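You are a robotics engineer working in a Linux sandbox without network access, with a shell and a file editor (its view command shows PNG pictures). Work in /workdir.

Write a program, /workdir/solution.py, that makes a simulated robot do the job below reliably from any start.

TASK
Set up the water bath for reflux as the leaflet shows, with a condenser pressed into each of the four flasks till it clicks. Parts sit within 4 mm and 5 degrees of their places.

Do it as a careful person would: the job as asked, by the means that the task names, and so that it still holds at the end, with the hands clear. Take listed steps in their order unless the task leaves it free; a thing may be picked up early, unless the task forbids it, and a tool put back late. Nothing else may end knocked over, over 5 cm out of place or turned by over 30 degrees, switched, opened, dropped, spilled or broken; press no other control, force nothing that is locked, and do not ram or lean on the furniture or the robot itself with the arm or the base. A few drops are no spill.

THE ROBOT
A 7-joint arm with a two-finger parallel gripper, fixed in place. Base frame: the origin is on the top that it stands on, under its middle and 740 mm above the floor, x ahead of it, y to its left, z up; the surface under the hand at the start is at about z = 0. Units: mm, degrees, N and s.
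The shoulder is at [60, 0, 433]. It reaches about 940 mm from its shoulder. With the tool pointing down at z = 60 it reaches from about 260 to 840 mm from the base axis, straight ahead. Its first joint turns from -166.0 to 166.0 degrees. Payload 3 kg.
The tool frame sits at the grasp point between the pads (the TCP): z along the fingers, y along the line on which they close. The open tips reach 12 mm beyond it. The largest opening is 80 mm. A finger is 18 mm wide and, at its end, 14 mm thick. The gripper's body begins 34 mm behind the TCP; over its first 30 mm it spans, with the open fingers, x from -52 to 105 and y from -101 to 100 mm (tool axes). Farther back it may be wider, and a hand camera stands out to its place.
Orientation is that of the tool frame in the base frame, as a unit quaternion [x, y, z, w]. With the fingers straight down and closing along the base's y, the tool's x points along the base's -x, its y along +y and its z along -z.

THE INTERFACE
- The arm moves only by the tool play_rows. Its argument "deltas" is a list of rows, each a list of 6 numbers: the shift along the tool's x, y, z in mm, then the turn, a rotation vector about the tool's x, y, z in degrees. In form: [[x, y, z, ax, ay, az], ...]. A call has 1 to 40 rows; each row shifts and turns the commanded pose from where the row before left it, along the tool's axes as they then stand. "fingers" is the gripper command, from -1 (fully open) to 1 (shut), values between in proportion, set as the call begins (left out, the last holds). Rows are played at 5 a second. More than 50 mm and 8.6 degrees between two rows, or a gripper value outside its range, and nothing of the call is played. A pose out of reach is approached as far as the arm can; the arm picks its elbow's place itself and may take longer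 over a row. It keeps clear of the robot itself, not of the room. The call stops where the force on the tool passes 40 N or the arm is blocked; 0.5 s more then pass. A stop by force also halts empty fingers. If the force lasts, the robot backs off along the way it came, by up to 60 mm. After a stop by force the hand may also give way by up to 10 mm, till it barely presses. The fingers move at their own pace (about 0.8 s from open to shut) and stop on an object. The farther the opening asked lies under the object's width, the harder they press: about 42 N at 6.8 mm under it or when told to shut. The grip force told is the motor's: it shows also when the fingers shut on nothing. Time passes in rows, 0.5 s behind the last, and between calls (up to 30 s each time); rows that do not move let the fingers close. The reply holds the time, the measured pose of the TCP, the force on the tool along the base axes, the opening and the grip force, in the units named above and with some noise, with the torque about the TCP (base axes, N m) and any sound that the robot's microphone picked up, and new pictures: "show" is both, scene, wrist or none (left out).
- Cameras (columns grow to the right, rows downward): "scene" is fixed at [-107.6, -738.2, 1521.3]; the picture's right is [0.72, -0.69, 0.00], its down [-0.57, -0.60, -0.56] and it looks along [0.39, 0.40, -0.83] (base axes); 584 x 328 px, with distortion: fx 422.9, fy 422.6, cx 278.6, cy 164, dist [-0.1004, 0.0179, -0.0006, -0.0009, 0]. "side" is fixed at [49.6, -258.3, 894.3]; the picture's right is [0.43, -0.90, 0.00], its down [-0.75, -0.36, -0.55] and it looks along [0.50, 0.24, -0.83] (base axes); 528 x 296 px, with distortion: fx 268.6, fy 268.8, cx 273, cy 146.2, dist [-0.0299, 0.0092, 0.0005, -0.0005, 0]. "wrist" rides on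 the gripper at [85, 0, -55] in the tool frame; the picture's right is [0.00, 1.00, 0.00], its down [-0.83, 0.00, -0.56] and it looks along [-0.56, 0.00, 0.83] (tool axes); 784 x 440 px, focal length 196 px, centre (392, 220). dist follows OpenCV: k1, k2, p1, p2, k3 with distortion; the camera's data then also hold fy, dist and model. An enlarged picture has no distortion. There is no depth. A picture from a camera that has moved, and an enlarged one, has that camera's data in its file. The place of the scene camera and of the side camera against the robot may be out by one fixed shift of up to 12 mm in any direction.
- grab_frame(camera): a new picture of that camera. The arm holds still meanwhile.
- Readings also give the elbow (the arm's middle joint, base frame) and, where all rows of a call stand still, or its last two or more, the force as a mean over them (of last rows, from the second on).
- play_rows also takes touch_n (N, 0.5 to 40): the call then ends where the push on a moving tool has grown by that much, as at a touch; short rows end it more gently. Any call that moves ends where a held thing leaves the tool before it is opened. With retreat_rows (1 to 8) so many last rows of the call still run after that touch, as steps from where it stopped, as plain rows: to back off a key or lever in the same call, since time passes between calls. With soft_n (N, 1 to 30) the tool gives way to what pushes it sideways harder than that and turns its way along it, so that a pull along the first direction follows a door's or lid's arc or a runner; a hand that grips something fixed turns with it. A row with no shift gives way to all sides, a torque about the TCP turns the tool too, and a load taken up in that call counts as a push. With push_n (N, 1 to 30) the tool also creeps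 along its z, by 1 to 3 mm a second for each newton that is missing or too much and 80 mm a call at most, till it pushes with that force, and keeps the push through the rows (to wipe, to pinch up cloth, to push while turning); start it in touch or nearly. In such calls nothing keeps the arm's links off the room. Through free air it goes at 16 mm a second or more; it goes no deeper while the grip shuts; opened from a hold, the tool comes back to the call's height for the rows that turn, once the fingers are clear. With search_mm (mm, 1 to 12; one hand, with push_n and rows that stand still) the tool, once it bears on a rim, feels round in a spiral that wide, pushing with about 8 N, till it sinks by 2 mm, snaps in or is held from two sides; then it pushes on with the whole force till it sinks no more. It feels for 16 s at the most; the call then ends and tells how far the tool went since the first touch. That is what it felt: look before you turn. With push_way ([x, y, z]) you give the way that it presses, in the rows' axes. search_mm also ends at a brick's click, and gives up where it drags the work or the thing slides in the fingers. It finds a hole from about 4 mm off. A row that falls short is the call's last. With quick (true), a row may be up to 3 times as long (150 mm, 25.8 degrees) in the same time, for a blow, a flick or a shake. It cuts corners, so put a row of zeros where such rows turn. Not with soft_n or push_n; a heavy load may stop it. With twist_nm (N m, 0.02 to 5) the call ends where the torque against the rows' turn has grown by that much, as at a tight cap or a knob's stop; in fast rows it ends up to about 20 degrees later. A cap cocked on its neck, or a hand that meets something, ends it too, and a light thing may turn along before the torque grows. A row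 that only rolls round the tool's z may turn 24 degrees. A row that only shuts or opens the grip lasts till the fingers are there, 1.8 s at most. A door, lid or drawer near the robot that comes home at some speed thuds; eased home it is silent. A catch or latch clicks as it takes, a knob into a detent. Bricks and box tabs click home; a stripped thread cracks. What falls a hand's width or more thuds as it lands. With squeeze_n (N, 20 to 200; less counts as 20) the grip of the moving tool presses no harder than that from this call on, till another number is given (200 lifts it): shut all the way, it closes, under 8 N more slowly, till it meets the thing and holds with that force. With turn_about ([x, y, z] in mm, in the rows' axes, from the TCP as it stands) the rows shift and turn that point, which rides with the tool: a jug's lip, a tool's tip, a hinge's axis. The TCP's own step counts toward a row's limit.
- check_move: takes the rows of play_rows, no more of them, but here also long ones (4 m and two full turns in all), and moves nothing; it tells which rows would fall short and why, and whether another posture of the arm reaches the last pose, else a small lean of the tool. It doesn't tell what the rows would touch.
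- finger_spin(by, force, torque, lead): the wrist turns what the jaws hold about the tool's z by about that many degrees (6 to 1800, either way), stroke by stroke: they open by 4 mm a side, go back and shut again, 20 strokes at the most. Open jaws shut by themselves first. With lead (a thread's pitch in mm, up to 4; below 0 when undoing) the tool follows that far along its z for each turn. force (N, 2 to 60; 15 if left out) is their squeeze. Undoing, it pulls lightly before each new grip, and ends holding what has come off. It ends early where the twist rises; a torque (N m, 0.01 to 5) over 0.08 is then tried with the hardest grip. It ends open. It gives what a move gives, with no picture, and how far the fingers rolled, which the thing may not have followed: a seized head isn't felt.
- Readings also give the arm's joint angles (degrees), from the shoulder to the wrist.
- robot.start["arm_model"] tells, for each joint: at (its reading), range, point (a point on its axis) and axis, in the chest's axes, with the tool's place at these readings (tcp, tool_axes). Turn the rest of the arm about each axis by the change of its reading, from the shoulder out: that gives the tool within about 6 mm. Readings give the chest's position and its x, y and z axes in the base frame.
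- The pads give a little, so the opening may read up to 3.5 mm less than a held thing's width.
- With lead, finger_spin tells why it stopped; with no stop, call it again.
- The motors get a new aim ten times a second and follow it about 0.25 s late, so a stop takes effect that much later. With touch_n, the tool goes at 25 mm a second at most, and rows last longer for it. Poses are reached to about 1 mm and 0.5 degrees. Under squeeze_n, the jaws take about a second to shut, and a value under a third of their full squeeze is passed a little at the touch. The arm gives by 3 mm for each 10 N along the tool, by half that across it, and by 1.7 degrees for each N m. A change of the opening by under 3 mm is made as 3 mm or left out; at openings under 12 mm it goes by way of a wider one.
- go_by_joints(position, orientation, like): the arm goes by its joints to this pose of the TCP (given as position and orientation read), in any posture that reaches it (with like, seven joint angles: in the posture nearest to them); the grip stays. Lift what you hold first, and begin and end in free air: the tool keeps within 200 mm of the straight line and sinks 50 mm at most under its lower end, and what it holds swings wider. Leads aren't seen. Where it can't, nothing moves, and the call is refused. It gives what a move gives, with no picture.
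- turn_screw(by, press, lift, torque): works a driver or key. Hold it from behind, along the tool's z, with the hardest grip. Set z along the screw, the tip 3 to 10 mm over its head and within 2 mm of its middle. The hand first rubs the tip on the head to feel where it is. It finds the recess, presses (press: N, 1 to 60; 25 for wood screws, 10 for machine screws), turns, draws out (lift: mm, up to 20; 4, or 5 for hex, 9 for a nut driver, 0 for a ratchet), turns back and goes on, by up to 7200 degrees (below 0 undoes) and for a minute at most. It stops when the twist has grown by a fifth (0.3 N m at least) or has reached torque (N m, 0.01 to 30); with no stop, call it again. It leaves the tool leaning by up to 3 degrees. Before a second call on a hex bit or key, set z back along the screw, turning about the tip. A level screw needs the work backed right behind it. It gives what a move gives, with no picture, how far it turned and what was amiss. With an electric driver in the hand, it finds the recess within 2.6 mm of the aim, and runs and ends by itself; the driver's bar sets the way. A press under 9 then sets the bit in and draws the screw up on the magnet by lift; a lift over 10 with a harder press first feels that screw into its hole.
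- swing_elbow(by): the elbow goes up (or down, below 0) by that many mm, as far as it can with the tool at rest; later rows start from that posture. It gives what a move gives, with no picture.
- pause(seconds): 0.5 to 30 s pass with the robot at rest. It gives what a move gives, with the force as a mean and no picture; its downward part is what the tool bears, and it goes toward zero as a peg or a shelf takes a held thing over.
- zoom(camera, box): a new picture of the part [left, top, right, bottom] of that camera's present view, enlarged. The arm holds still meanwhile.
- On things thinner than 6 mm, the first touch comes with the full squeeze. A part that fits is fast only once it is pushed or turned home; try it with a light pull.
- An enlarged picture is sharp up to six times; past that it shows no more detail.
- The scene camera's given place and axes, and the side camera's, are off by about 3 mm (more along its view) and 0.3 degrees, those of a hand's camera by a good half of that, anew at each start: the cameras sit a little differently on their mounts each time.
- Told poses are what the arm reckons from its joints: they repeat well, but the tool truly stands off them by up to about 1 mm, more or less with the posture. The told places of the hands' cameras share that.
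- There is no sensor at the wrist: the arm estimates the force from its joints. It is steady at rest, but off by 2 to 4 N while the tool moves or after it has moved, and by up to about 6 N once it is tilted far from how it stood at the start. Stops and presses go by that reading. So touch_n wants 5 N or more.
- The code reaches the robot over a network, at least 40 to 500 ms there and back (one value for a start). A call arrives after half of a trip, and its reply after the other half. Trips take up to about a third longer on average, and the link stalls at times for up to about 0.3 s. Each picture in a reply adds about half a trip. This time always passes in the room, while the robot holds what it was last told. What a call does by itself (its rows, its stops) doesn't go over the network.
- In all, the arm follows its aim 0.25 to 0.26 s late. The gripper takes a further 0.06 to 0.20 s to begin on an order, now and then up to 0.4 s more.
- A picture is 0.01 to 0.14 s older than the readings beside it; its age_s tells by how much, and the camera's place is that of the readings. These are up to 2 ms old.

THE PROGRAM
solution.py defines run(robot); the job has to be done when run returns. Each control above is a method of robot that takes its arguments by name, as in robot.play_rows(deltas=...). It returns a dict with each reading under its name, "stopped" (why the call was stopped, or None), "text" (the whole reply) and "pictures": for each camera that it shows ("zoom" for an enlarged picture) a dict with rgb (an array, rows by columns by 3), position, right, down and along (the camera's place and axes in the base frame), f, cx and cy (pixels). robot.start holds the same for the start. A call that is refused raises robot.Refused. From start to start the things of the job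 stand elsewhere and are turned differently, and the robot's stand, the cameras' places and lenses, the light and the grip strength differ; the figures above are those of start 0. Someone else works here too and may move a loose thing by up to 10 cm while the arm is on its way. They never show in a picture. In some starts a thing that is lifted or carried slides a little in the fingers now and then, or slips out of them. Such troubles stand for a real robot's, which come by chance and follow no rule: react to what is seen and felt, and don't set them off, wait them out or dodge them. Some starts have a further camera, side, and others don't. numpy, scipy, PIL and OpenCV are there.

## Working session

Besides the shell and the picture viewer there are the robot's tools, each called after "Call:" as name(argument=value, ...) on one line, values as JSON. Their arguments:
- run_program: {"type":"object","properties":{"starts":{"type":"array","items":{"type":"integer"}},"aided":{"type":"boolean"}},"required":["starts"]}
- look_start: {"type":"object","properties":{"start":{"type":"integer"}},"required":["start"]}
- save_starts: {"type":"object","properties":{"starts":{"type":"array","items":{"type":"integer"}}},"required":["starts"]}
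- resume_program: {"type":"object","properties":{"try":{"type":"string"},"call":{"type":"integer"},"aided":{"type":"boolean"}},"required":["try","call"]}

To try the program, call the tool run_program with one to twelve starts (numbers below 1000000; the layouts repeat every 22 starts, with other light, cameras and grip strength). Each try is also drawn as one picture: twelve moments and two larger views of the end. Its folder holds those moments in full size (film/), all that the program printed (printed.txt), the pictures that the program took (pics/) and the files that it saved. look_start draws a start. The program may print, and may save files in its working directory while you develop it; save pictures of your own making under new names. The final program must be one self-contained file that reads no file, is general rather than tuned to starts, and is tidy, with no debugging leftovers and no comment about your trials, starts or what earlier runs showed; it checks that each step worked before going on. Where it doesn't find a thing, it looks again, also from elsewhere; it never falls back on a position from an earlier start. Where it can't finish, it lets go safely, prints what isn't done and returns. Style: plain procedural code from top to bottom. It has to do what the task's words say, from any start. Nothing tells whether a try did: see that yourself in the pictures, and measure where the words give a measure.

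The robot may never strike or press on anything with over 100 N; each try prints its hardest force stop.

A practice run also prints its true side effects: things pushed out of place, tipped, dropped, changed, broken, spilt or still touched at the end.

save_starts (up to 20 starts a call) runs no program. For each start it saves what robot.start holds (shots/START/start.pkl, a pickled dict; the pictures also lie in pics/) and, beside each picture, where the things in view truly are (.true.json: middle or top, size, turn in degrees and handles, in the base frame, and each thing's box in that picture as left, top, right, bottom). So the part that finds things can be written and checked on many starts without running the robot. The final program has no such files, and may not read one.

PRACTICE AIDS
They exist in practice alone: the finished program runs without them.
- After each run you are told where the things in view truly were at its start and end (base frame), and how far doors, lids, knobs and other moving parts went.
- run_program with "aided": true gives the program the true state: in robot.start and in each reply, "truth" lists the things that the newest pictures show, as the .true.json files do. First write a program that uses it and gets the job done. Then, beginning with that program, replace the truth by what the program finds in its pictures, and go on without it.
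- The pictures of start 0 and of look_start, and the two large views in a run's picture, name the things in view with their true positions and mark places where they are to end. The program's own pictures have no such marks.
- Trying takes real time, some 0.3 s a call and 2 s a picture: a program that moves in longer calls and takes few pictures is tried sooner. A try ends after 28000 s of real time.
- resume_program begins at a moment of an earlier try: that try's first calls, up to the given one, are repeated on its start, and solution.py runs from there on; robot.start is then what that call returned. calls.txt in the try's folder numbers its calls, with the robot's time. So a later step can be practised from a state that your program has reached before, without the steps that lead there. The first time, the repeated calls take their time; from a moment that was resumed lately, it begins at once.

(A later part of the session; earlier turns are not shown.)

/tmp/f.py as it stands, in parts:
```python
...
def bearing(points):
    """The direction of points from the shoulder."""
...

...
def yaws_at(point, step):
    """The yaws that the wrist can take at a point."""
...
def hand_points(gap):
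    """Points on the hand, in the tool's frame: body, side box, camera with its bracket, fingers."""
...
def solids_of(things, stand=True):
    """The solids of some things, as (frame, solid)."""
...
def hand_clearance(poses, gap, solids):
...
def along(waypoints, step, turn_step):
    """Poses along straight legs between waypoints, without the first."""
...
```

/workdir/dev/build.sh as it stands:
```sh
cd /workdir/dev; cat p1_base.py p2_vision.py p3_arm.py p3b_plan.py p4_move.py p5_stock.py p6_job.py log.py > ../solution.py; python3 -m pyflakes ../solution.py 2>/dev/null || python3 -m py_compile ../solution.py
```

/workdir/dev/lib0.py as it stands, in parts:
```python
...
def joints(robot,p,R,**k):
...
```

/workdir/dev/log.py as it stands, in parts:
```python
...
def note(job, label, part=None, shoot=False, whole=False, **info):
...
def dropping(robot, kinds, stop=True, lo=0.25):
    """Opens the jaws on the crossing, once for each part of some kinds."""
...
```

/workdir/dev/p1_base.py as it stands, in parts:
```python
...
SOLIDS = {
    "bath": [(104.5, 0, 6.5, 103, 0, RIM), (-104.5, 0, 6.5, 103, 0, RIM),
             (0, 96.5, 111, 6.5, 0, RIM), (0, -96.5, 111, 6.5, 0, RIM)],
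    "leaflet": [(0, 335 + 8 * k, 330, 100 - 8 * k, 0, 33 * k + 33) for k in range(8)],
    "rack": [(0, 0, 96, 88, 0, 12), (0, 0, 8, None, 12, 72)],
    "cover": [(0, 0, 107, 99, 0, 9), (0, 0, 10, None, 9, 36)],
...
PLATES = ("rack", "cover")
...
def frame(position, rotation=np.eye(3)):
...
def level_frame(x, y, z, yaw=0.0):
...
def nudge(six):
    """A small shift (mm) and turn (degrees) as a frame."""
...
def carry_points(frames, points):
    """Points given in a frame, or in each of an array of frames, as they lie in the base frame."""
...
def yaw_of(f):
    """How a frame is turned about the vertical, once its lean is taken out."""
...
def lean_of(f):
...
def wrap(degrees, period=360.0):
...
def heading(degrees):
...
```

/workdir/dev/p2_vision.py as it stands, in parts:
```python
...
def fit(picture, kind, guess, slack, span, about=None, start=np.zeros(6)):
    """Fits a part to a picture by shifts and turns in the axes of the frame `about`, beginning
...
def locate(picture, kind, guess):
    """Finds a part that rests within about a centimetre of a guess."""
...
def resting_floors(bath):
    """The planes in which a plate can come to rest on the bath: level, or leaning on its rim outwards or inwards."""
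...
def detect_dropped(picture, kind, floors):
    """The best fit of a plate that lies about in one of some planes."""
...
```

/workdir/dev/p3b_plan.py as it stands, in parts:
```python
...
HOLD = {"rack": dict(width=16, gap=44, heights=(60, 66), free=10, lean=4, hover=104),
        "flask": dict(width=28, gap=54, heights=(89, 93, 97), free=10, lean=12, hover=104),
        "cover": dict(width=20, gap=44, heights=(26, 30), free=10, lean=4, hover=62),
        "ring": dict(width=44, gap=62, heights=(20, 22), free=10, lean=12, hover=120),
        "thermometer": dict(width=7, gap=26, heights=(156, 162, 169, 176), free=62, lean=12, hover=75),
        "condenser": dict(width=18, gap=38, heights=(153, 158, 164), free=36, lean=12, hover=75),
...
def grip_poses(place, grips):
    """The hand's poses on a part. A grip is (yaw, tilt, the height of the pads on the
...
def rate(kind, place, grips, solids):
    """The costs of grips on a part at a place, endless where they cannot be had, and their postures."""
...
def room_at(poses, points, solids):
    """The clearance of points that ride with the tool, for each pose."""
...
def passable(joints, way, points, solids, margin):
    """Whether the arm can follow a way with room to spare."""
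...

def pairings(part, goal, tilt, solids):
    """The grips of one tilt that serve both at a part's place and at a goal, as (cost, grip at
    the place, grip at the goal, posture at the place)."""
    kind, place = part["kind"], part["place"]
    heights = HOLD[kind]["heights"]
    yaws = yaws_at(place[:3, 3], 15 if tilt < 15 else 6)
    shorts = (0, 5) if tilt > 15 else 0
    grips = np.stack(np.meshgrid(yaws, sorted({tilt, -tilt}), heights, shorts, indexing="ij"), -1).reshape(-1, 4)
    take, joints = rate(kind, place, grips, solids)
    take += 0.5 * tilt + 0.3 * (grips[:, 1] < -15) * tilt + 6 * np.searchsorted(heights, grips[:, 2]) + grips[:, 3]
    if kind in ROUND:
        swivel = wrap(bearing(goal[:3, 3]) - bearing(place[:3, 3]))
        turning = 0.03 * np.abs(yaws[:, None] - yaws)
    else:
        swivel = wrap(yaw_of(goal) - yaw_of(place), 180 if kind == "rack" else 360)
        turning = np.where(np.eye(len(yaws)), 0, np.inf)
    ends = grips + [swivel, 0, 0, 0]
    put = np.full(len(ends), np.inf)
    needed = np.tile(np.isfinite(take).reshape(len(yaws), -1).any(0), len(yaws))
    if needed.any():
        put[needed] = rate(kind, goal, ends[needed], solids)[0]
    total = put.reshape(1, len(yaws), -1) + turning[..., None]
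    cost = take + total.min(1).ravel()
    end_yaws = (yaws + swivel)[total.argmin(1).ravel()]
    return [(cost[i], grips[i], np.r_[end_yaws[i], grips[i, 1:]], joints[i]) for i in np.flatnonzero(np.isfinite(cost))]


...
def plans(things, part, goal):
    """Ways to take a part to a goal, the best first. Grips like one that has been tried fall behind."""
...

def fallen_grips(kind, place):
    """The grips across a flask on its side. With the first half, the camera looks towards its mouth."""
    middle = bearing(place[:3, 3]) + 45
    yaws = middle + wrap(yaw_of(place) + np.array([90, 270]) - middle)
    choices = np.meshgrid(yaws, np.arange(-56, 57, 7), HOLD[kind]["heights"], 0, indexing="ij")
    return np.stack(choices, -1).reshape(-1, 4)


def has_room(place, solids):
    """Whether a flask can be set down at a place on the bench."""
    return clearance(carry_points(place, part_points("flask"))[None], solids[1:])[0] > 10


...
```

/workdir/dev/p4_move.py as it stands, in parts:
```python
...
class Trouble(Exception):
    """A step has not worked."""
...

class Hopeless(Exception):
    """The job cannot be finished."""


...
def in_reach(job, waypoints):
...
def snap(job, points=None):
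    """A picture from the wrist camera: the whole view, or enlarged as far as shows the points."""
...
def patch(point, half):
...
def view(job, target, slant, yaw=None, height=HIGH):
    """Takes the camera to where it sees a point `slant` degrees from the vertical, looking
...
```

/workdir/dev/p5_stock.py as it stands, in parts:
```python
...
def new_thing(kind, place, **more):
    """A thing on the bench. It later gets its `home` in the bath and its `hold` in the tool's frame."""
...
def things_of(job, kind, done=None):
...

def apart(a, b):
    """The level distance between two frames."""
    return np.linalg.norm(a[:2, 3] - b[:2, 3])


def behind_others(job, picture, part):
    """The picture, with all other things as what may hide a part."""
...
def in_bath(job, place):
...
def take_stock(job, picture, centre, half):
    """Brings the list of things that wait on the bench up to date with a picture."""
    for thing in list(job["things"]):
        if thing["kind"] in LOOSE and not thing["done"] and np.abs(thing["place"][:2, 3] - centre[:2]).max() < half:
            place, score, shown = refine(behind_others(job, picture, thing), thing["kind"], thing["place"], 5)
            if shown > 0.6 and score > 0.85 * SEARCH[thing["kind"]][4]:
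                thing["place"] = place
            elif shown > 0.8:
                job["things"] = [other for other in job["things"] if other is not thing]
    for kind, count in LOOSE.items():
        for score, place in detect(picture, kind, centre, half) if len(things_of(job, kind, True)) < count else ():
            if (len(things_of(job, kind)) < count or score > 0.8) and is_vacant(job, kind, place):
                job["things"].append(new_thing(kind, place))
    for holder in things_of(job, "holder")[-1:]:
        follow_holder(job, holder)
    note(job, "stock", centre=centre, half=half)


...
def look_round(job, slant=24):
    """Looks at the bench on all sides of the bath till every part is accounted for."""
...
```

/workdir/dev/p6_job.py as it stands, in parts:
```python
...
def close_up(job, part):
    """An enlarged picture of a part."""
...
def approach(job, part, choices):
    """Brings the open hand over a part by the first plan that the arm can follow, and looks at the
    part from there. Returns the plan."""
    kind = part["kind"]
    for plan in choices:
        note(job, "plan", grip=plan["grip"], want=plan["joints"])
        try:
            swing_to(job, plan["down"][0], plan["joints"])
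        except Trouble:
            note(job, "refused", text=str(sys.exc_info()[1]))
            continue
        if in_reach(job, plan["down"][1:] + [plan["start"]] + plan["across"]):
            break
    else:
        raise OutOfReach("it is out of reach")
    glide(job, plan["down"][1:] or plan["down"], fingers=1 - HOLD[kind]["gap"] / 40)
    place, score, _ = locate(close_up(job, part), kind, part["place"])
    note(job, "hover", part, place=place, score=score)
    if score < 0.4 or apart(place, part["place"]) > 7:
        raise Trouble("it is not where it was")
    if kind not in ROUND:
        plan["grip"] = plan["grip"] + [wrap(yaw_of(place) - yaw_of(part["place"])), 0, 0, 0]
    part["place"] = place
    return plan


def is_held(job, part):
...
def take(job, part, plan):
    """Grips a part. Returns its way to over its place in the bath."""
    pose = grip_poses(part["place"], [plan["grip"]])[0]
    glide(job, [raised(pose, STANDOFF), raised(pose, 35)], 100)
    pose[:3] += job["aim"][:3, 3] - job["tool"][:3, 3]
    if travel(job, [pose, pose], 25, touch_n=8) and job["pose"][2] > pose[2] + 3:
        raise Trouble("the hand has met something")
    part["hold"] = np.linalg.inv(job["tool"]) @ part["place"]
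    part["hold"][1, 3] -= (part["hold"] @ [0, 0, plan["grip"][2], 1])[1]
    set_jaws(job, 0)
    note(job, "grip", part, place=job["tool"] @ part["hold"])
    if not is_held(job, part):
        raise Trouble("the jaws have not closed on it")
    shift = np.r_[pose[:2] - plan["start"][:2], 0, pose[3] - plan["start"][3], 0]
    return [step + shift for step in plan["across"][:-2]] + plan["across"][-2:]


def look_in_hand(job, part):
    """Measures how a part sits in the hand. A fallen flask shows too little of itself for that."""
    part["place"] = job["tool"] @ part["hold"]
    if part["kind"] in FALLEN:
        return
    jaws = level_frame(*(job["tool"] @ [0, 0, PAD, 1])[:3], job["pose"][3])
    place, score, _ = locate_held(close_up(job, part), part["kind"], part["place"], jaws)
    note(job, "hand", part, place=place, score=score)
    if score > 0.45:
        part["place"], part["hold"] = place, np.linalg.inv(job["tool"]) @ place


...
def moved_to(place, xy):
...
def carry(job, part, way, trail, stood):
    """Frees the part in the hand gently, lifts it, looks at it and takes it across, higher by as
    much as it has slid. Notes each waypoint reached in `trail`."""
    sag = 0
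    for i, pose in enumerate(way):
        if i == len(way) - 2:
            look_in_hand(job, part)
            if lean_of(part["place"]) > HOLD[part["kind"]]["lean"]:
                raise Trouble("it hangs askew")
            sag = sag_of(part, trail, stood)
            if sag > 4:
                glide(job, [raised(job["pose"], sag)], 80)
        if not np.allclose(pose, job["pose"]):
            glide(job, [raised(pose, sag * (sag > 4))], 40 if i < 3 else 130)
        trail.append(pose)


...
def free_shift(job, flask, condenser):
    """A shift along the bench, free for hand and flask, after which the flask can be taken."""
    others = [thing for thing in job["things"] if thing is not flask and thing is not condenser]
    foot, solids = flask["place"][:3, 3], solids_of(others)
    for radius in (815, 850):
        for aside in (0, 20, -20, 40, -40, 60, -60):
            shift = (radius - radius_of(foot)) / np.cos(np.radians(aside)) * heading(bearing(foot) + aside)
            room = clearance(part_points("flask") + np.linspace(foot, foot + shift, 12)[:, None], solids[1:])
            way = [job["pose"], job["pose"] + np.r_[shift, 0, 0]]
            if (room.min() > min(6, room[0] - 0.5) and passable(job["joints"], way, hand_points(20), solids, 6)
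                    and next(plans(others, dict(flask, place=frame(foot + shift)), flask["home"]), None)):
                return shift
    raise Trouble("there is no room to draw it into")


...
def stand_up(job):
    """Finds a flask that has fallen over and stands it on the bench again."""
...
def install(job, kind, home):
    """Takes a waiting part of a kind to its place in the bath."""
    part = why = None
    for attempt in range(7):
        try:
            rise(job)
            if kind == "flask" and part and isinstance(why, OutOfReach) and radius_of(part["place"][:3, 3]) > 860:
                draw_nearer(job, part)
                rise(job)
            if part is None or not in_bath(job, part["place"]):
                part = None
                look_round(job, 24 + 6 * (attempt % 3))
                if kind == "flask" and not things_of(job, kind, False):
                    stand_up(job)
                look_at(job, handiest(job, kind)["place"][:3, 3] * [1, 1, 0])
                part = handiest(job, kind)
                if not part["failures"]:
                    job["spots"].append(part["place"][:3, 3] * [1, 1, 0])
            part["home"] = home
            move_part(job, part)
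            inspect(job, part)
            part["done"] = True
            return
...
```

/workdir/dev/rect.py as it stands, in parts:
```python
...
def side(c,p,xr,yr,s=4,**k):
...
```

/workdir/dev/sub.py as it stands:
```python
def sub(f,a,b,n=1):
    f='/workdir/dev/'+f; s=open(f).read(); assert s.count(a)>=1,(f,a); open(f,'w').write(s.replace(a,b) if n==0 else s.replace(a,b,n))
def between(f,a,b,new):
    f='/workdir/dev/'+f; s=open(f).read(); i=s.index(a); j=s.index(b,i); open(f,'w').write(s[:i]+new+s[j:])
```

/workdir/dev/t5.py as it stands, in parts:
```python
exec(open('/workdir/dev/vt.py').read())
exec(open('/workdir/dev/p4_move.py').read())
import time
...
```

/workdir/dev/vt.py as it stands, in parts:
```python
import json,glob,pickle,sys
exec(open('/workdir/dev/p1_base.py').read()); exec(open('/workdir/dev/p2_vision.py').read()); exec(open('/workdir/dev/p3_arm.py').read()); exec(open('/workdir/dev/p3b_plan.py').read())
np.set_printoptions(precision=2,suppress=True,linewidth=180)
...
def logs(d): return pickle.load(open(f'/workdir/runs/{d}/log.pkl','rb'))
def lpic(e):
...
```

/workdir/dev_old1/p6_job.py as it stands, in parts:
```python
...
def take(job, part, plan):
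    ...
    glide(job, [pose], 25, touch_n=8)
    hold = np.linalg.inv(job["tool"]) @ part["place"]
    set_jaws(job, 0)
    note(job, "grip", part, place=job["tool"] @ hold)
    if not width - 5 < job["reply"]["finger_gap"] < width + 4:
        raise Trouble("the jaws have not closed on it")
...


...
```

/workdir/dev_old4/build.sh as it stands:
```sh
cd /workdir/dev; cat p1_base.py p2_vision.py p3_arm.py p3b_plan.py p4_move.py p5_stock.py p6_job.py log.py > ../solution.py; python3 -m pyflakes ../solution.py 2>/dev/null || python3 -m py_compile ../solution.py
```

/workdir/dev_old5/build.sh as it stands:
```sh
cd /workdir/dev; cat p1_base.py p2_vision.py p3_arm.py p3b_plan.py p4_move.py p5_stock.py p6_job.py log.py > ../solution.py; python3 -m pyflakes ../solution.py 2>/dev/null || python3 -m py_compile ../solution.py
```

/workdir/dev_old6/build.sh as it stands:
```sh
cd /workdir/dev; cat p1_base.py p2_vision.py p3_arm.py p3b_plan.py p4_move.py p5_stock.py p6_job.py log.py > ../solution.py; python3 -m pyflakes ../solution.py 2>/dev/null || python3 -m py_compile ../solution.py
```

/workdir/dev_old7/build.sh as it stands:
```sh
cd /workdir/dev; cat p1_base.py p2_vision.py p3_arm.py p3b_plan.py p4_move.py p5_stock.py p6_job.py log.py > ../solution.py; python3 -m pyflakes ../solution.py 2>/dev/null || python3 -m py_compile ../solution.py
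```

```bash
cd /workdir; export OMP_NUM_THREADS=1; python3 - <<'E'
import sys; sys.path.insert(0,'dev')
from sub import *
sub('p3b_plan.py','''def pairings(part, goal, tilt, solids):''','''def yaws_across(place):
    """The two yaws at which the jaws close across a part's lean. With the first, the camera looks the way it leans."""
    middle = bearing(place[:3, 3]) + 45
    return middle + wrap(np.degrees(np.arctan2(place[1, 2], place[0, 2])) + np.array([0, 180]) - middle)


def pairings(part, goal, tilt, solids):''')
sub('p3b_plan.py','''    heights = HOLD[kind]["heights"]
    yaws = yaws_at(place[:3, 3], 15 if tilt < 15 else 6)
''','''    heights, leaning = HOLD[kind]["heights"], lean_of(place) > 6
    yaws = yaws_across(place) if leaning else yaws_at(place[:3, 3], 15 if tilt < 15 else 6)
''')
sub('p3b_plan.py','''    ends = grips + [swivel, 0, 0, 0]
''','''    ends = grips + [swivel, 0, 0, 0]
    ends[:, 1] += leaning * np.degrees(np.arcsin(heading(grips[:, 0]) @ place[:3, 2]))
''')
sub('p3b_plan.py','np.r_[end_yaws[i], grips[i, 1:]], joints[i])','np.r_[end_yaws[i], ends[i, 1:]], joints[i])')
between('p3b_plan.py','def fallen_grips(','def has_room','''def fallen_grips(kind, place):
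    """The grips across a flask on its side. With the first half, the camera looks towards its mouth."""
    choices = np.meshgrid(yaws_across(place), np.arange(-56, 57, 7), HOLD[kind]["heights"], 0, indexing="ij")
    return np.stack(choices, -1).reshape(-1, 4)


''')
sub('p6_job.py','''    part["hold"] = np.linalg.inv(job["tool"]) @ part["place"]
    part["hold"][1, 3] -= (part["hold"] @ [0, 0, plan["grip"][2], 1])[1]
''','''    hold = np.linalg.inv(job["tool"]) @ part["place"]
    hold = nudge(np.r_[0, 0, 0, np.degrees(np.cross(hold[:3, 2], hold[:3, 2] * [1, 0, 1]))]) @ hold
    part["hold"] = level_frame(0, -(hold @ [0, 0, plan["grip"][2], 1])[1], 0) @ hold
''')
sub('p6_job.py','''    """Grips a part. Returns its way to over its place in the bath."""''','''    """Grips a part, which squares and centres it between the jaws. Returns its way across."""''')
sub('p6_job.py','''if lean_of(part["place"]) > HOLD[part["kind"]]["lean"]:''','''if lean_of(part["place"]) > lean_of(stood) + HOLD[part["kind"]]["lean"]:''')
sub('p6_job.py','''    place, score, _ = locate(close_up(job, part), kind, part["place"])
''','''    if "slot" in part and not in_bath(job, part["place"]):
        place, score, _ = fit(close_up(job, part), kind, part["place"], [2, 2, 1, 0, 0, 0], 3)
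        place = moved_to(part["place"], place[:, 3])
    else:
        place, score, _ = locate(close_up(job, part), kind, part["place"])
''')
sub('p6_job.py','raise Trouble("it is not where it was")','raise Missing("it is not where it was")')
sub('p4_move.py','''class Hopeless(''','''class Missing(Trouble):
    """A part is not where it was last seen."""


class Hopeless(''')
sub('p5_stock.py','''                job["things"] = [other for other in job["things"] if other is not thing]
''','''                forget(job, thing)
''')
sub('p5_stock.py','''def apart(a, b):''','''def forget(job, thing):
    job["things"] = [other for other in job["things"] if other is not thing]


def apart(a, b):''')
s=open('/workdir/dev/p5_stock.py').read().rstrip('\n')+'''


def find_dropped(job, kind):
    """Searches for a plate that has come to rest on the bath, against it or on something else."""
    round_bath = carry_points(job["bath"], [(0, 0, 0), (-170, 0, 0), (170, 0, 0), (0, -170, 0), (0, 170, 0)])
    for slant in (0, 24):
        for point in [*round_bath, *job["spots"][-1:]]:
            try:
                view(job, point + [0, 0, 60], slant)
            except Trouble:
                continue
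            picture = behind_others(job, snap(job, patch(point + [0, 0, 60], 260)), None)
            floors = [floor for floor in resting_floors(job["bath"]) if apart(floor, frame(point)) < 200]
            place, score, shown = detect_dropped(picture, kind, floors + [frame(point + [0, 0, 10])])
            note(job, "dropped", place=place, score=score, shown=shown, lean=lean_of(place))
            if score > 0.58 and shown > 0.8:
                job["things"].append(new_thing(kind, place))
                return
    raise Trouble("none was found")
'''
open('/workdir/dev/p5_stock.py','w').write(s+'\n')
sub('p6_job.py','''            if part is None or not in_bath(job, part["place"]):
                part = None
                look_round(job, 24 + 6 * (attempt % 3))
                if kind == "flask" and not things_of(job, kind, False):
                    stand_up(job)
''','''            if kind in PLATES and isinstance(why, Missing) and in_bath(job, part["place"]):
                forget(job, part)
                part = None
            if part is None or not in_bath(job, part["place"]):
                part = None
                look_round(job, 24 + 6 * (attempt % 3))
                if kind == "flask" and not things_of(job, kind, False):
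                    stand_up(job)
                if kind in PLATES and not things_of(job, kind, False):
                    find_dropped(job, kind)
''')
sub('p6_job.py','''            if (room.min() > min(6, room[0] - 0.5) and passable(job["joints"], way, hand_points(20), solids, 6)
                    and next(''','''            if (room.min() > min(6, room[0] - 0.5) and room_at(along(way, 12, 5), hand_points(20), solids).min() > 6
                    and in_reach(job, way[1:])
                    and next(''')
E
grep -n "def free_shift" -A16 dev/p6_job.py
```

```text
304:def free_shift(job, flask, condenser):
305-    """A shift along the bench, free for hand and flask, after which the flask can be taken."""
306-    others = [thing for thing in job["things"] if thing is not flask and thing is not condenser]
307-    foot, solids = flask["place"][:3, 3], solids_of(others)
308-    for radius in (815, 850):
309-        for aside in (0, 20, -20, 40, -40, 60, -60):
310-            shift = (radius - radius_of(foot)) / np.cos(np.radians(aside)) * heading(bearing(foot) + aside)
311-            room = clearance(part_points("flask") + np.linspace(foot, foot + shift, 12)[:, None], solids[1:])
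312-            way = [job["pose"], job["pose"] + np.r_[shift, 0, 0]]
313-            if (room.min() > min(6, room[0] - 0.5) and room_at(along(way, 12, 5), hand_points(20), solids).min() > 6
314-                    and in_reach(job, way[1:])
315-                    and next(plans(others, dict(flask, place=frame(foot + shift)), flask["home"]), None)):
316-                return shift
317-    raise Trouble("there is no room to draw it into")
318-
319-
320-def tow(job, condenser, flask):
```

```bash
cd /workdir; export OMP_NUM_THREADS=1; python3 - <<'E'
import sys; sys.path.insert(0,'dev')
from sub import *
sub('p6_job.py','''            look_in_hand(job, part)
            if lean_of(part["place"]) > lean_of(stood) + HOLD[part["kind"]]["lean"]:''','''            as_taken = job["tool"] @ part["hold"]
            look_in_hand(job, part)
            if lean_of(np.linalg.inv(as_taken) @ part["place"]) > HOLD[part["kind"]]["lean"]:''')
sub('p6_job.py','''    except Trouble:
        note(job, "TROUBLE", part, text=str(sys.exc_info()[1]), shoot=True, whole=True)
        if "clicked" not in part:
''','''    except Trouble:
        note(job, "TROUBLE", part, text=str(sys.exc_info()[1]), shoot=True, whole=True)
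        if trail and not is_held(job, part):
            part["place"] = part["home"] if apart(job["tool"] @ part["hold"], part["home"]) < 15 else stood
            raise Missing("it has slipped out")
        if "clicked" not in part:
''')
sub('p6_job.py','''            if (room.min() > min(6, room[0] - 0.5) and room_at(along(way, 12, 5), hand_points(20), solids).min() > 6
                    and in_reach(job, way[1:])
                    and next(''','''            hand_room = hand_clearance(along(way, 12, 5), 20, solids)
            if (room.min() > min(6, room[0] - 0.5) and hand_room.min() > 6 and in_reach(job, way[1:])
                    and next(''')
E
cat > dev/t7.py <<'E'
exec(open('/workdir/dev/vt.py').read())
exec(open('/workdir/dev/p4_move.py').read())
import time
for s in map(int,sys.argv[1:]):
    L=logs(f'051_start{s}')
    e=[e for e in L if e['label']=='sight' and 'slant' in e][-1]
    k=e['part']['kind']; p=lpic(e)
    things=[t for t in e['things'] if t['kind']!=k]
    p['solids']=solids_of([t for t in things if t['kind']!='leaflet'])
    bath=e['things'][0]['place']
    floors=[f for f in resting_floors(bath) if np.linalg.norm(f[:2,3]-e['place'][:2,3])<200]
    pl,sc,sh=detect_dropped(p,k,floors)
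    part={'kind':k,'place':pl}
    t0=time.time()
    plan=next(plans(things+[part],part,e['part']['home']),None)
    print(s,k,pl[:3,3],round(lean_of(pl)),plan and plan['grip'],round(time.time()-t0,1))
    if plan: print(np.array(plan['across']))
E
python3 dev/t7.py 24 25 26 28 29 > v/o1.txt 2>&1 & python3 dev/t7.py 30 31 37 38 > v/o2.txt 2>&1; wait; cat v/o1.txt v/o2.txt
```

```text
24 rack [342.18 172.08  61.9 ] 40 [ 0.62 -7.   66.    0.  ] 1.3
[[300.56 171.62 117.31   0.62  -7.  ]
 [295.56 171.62 117.31   0.62  -7.  ]
 [295.56 171.62 127.31   0.62  -7.  ]
 [295.56 171.62 227.31   0.62  -7.  ]
 [512.82  80.79 227.31   0.46 -46.5 ]
 [512.82  80.79 198.06   0.46 -46.5 ]]
25 rack [447.04 110.32 105.79] 0 [45.91  0.   60.    0.  ] 0.2
[[447.32 110.03 170.29  45.91   0.  ]
 [447.32 110.03 170.29  45.91   0.  ]
 [447.32 110.03 180.29  45.91   0.  ]
 [447.32 110.03 200.29  45.91   0.  ]
 [510.61  79.81 200.29  48.02   0.  ]
 [510.61  79.81 193.    48.02   0.  ]]
26 cover [ 353.37 -172.89   62.36] 39 [12.17  0.   30.    0.  ] 0.8
[[ 334.89 -176.87   90.15   12.17    0.  ]
 [ 319.89 -176.87   90.15   12.17    0.  ]
 [ 319.89 -176.87  100.15   12.17    0.  ]
 [ 319.89 -176.87  180.15   12.17    0.  ]
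 [ 336.43 -188.12  200.15   12.17    0.  ]
 [ 336.43 -188.12  220.15   12.17    0.  ]
 [ 511.9  -118.84  220.15   -0.01  -39.07]
 [ 511.9  -118.84  193.33   -0.01  -39.07]]
28 cover [354.98 -75.17  53.17] 37 [81.22 23.   26.    0.  ] 0.9
[[352.41 -91.78  78.21  81.22  23.  ]
 [350.5  -96.39  78.21  81.22  23.  ]
 [350.5  -96.39  88.21  81.22  23.  ]
 [350.5  -96.39 208.21  81.22  23.  ]
 [510.69  80.59 208.21  90.06 -13.95]
 [510.69  80.59 189.91  90.06 -13.95]]
29 rack [472.1   99.85 106.43] 0 [133.62   0.    60.     0.  ] 0.2
[[472.19  99.59 170.93 133.62   0.  ]
 [472.19  99.59 170.93 133.62   0.  ]
 [472.19  99.59 180.93 133.62   0.  ]
 [472.19  99.59 200.93 133.62   0.  ]
 [510.41  81.25 200.93 132.24   0.  ]
 [510.41  81.25 193.   132.24   0.  ]]
30 cover [327.22  45.35  52.75] 34 [  2.58 -14.    30.     0.  ] 1.4
[[311.27  44.63  82.08   2.58 -14.  ]
 [296.27  44.63  82.08   2.58 -14.  ]
 [296.27  44.63  92.08   2.58 -14.  ]
 [296.27  44.63 112.08   2.58 -14.  ]
 [315.92  48.35 132.08   2.58 -14.  ]
 [315.92  48.35 152.08   2.58 -14.  ]
 [335.57  52.06 172.08   2.58 -14.  ]
 [335.57  52.06 212.08   2.58 -14.  ]
 [512.71  79.86 212.08   0.05 -47.82]
 [512.71  79.86 193.01   0.05 -47.82]]
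31 cover [328.34   1.52  52.82] 34 None 0.7
37 rack [430.   162.56 106.69] 0 [-51.28   0.    60.     0.  ] 0.3
[[430.03 162.25 171.19 -51.28   0.  ]
 [430.03 162.25 171.19 -51.28   0.  ]
 [430.03 162.25 181.19 -51.28   0.  ]
 [430.03 162.25 201.19 -51.28   0.  ]
 [510.9  130.85 201.19 -49.3    0.  ]
 [510.9  130.85 193.   -49.3    0.  ]]
38 cover [505.77  73.94 105.95] 3 [174.42   0.    26.     0.  ] 0.4
[[506.7   74.95 136.42 174.42   0.  ]
 [506.7   74.95 136.42 174.42   0.  ]
 [506.7   74.95 146.42 174.42   0.  ]
 [506.7   74.95 206.42 174.42   0.  ]
 [510.26  80.39 206.42 173.3    0.  ]
 [510.26  80.39 190.   173.3    0.  ]]
```

```bash
cd /workdir; export OMP_NUM_THREADS=1; cat > dev/t8.py <<'E'
exec(open('/workdir/dev/vt.py').read())
exec(open('/workdir/dev/p4_move.py').read())
L=logs('051_start31')
e=[e for e in L if e['label']=='sight' and 'slant' in e][-1]
k=e['part']['kind']; p=lpic(e)
things=[t for t in e['things'] if t['kind']!=k]
p['solids']=solids_of([t for t in things if t['kind']!='leaflet'])
bath=e['things'][0]['place']
floors=[f for f in resting_floors(bath) if np.linalg.norm(f[:2,3]-e['place'][:2,3])<200]
pl,sc,sh=detect_dropped(p,k,floors)
pickle.dump((things,pl,e['part']['home']),open('/workdir/v/c31.pkl','wb'))
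solids=solids_of(things); home=e['part']['home']
print(pl,yaw_of(home),yaws_across(pl))
for y in yaws_across(pl):
  for t in range(-56,57,7):
    g=np.array([[y,t,26,0],[y,t,30,0.]]); take,j=rate(k,pl,g,solids)
    en=g+[wrap(yaw_of(home)-yaw_of(pl)),0,0,0]; en[:,1]+=np.degrees(np.arcsin(heading(g[:,0])@pl[:3,2]))
    put,j2=rate(k,home,en,solids)
    ps=grip_poses(pl,g)
    print(round(y),t,take,put,j[1].round(),j2[1].round(),hand_clearance(ps,44,solids),hand_clearance(ps,44,[(pl,s) for s in SOLIDS[k]]))
E
python3 dev/t8.py
```

```text
[[  0.82  -0.13  -0.55 328.34]
 [  0.11   0.99  -0.07   1.52]
 [  0.56  -0.     0.83  52.82]
 [  0.     0.     0.     1.  ]] -0.11672599765106513 [187.18   7.18]
187 -56 [inf inf] [37.88 36.52] [0. 0. 0. 0. 0. 0. 0.] [  29.   29.  -18.  153.   -7.  -22. -158.] [40. 40.] [5.27 9.27]
187 -49 [inf inf] [21.29 20.59] [0. 0. 0. 0. 0. 0. 0.] [  20.   25.  -10.  151.   -6.  -10. -162.] [40. 40.] [5.96 9.96]
187 -42 [inf inf] [12.78 12.17] [0. 0. 0. 0. 0. 0. 0.] [  14.   23.   -4.  148.   -4.    1. -165.] [40. 40.] [ 6.82 10.82]
187 -35 [inf inf] [7.7 7.3] [0. 0. 0. 0. 0. 0. 0.] [  10.   23.   -0.  144.   -0.   12. -169.] [40. 40.] [ 7.83 11.83]
187 -28 [inf inf] [8.53 7.97] [0. 0. 0. 0. 0. 0. 0.] [   9.   23.    1.  140.    2.   23. -171.] [40. 40.] [ 7.13 11.13]
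187 -21 [inf inf] [9.44 8.88] [0. 0. 0. 0. 0. 0. 0.] [   8.   25.    1.  135.    3.   33. -173.] [40. 40.] [ 6.22 10.22]
187 -14 [inf inf] [10.8 10.3] [0. 0. 0. 0. 0. 0. 0.] [   8.   27.    2.  129.    4.   43. -174.] [40. 40.] [5.48 9.48]
187 -7 [inf inf] [13.77 11.98] [0. 0. 0. 0. 0. 0. 0.] [   7.   30.    2.  124.    4.   53. -174.] [31.93 35.25] [4.9 8.9]
187 0 [72.13 86.15] [21.51 14.53] [  21.   31.  -29.  170.  -40.  -23. -154.] [   7.   34.    2.  118.    4.   62. -174.] [20.53 23.85] [4.51 8.51]
187 7 [inf inf] [inf inf] [0. 0. 0. 0. 0. 0. 0.] [0. 0. 0. 0. 0. 0. 0.] [ 8.4  11.71] [-1.54 -1.23]
187 14 [inf inf] [inf inf] [0. 0. 0. 0. 0. 0. 0.] [0. 0. 0. 0. 0. 0. 0.] [0.9  2.05] [-1.85 -3.15]
187 21 [inf inf] [inf inf] [0. 0. 0. 0. 0. 0. 0.] [0. 0. 0. 0. 0. 0. 0.] [-1.39 -2.59] [-3.84 -1.16]
187 28 [inf inf] [inf inf] [0. 0. 0. 0. 0. 0. 0.] [0. 0. 0. 0. 0. 0. 0.] [-5.74 -4.71] [-4.18 -0.82]
187 35 [inf inf] [inf inf] [0. 0. 0. 0. 0. 0. 0.] [0. 0. 0. 0. 0. 0. 0.] [-6.36 -5.79] [-3.33 -1.67]
187 42 [inf inf] [inf inf] [0. 0. 0. 0. 0. 0. 0.] [0. 0. 0. 0. 0. 0. 0.] [-4.73 -6.4 ] [-3.8  -2.09]
187 49 [inf inf] [inf inf] [0. 0. 0. 0. 0. 0. 0.] [0. 0. 0. 0. 0. 0. 0.] [-4.68 -5.91] [-3.72 -0.84]
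187 56 [inf inf] [inf inf] [0. 0. 0. 0. 0. 0. 0.] [0. 0. 0. 0. 0. 0. 0.] [-6.09 -6.36] [-4.41 -4.15]
7 -56 [inf inf] [inf inf] [0. 0. 0. 0. 0. 0. 0.] [0. 0. 0. 0. 0. 0. 0.] [-6.37 -6.45] [-4.41 -4.15]
7 -49 [inf inf] [inf inf] [0. 0. 0. 0. 0. 0. 0.] [0. 0. 0. 0. 0. 0. 0.] [-6.16 -6.44] [-4.39 -4.06]
7 -42 [inf inf] [inf inf] [0. 0. 0. 0. 0. 0. 0.] [0. 0. 0. 0. 0. 0. 0.] [-5.34 -3.13] [-3.66 -4.15]
7 -35 [inf inf] [inf inf] [0. 0. 0. 0. 0. 0. 0.] [0. 0. 0. 0. 0. 0. 0.] [1.93 4.25] [-3.8  -3.97]
7 -28 [inf inf] [inf inf] [0. 0. 0. 0. 0. 0. 0.] [0. 0. 0. 0. 0. 0. 0.] [ 8.11 11.66] [-4.42 -4.06]
7 -21 [  inf 24.92] [inf inf] [-19.  23.  12. 161. -32.  19.  17.] [0. 0. 0. 0. 0. 0. 0.] [15.54 18.63] [0.11 4.11]
7 -14 [38.42 39.35] [  inf 81.23] [  3.  22.  -3. 167.  -6.   5.  -1.] [  6.  42.   2. 105.   5.  81.   5.] [21.97 24.7 ] [4.29 8.29]
7 -7 [50.29 51.6 ] [55.85 23.63] [  3.  24.  -3. 170.  -3.  -7.  -4.] [  6.  38.   2. 111.   5.  72.   5.] [27.87 31.18] [4.3 8.3]
7 0 [62.49 64.27] [21.51 14.53] [-17.  30.  24. 171.  32. -22. -34.] [  7.  34.   2. 118.   4.  62.   6.] [35.37 38.92] [4.51 8.51]
7 7 [inf inf] [13.77 11.98] [0. 0. 0. 0. 0. 0. 0.] [  7.  30.   2. 124.   4.  53.   6.] [40. 40.] [4.9 8.9]
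7 14 [inf inf] [10.8 10.3] [0. 0. 0. 0. 0. 0. 0.] [  8.  27.   2. 129.   4.  43.   6.] [40.  39.7] [5.48 9.48]
7 21 [inf inf] [9.44 8.88] [0. 0. 0. 0. 0. 0. 0.] [  8.  25.   1. 135.   3.  33.   7.] [32.57 30.63] [ 6.22 10.22]
7 28 [inf inf] [8.53 7.97] [0. 0. 0. 0. 0. 0. 0.] [  9.  23.   1. 140.   2.  23.   9.] [30.31 28.1 ] [ 7.13 11.13]
7 35 [inf inf] [7.7 7.3] [0. 0. 0. 0. 0. 0. 0.] [ 10.  23.  -0. 144.  -0.  12.  11.] [30.   27.79] [ 7.83 11.83]
7 42 [inf inf] [12.78 12.17] [0. 0. 0. 0. 0. 0. 0.] [ 14.  23.  -4. 148.  -4.   1.  15.] [34.28 31.45] [ 6.82 10.82]
7 49 [inf inf] [21.29 20.59] [0. 0. 0. 0. 0. 0. 0.] [ 20.  25. -10. 151.  -6. -10.  18.] [34.4  36.01] [5.96 9.96]
7 56 [inf inf] [37.88 36.52] [0. 0. 0. 0. 0. 0. 0.] [ 29.  29. -18. 153.  -7. -22.  22.] [22.27 25.59] [5.27 9.27]
```

```bash
cd /workdir; sh dev/build.sh; cat >> solution.py <<'E'
STEPS = STEPS[:3]
MODE = lambda robot: dropping(robot, [[('rack',0)],[('cover',0)]], stop=False)
E
```

```text
(no output)
```

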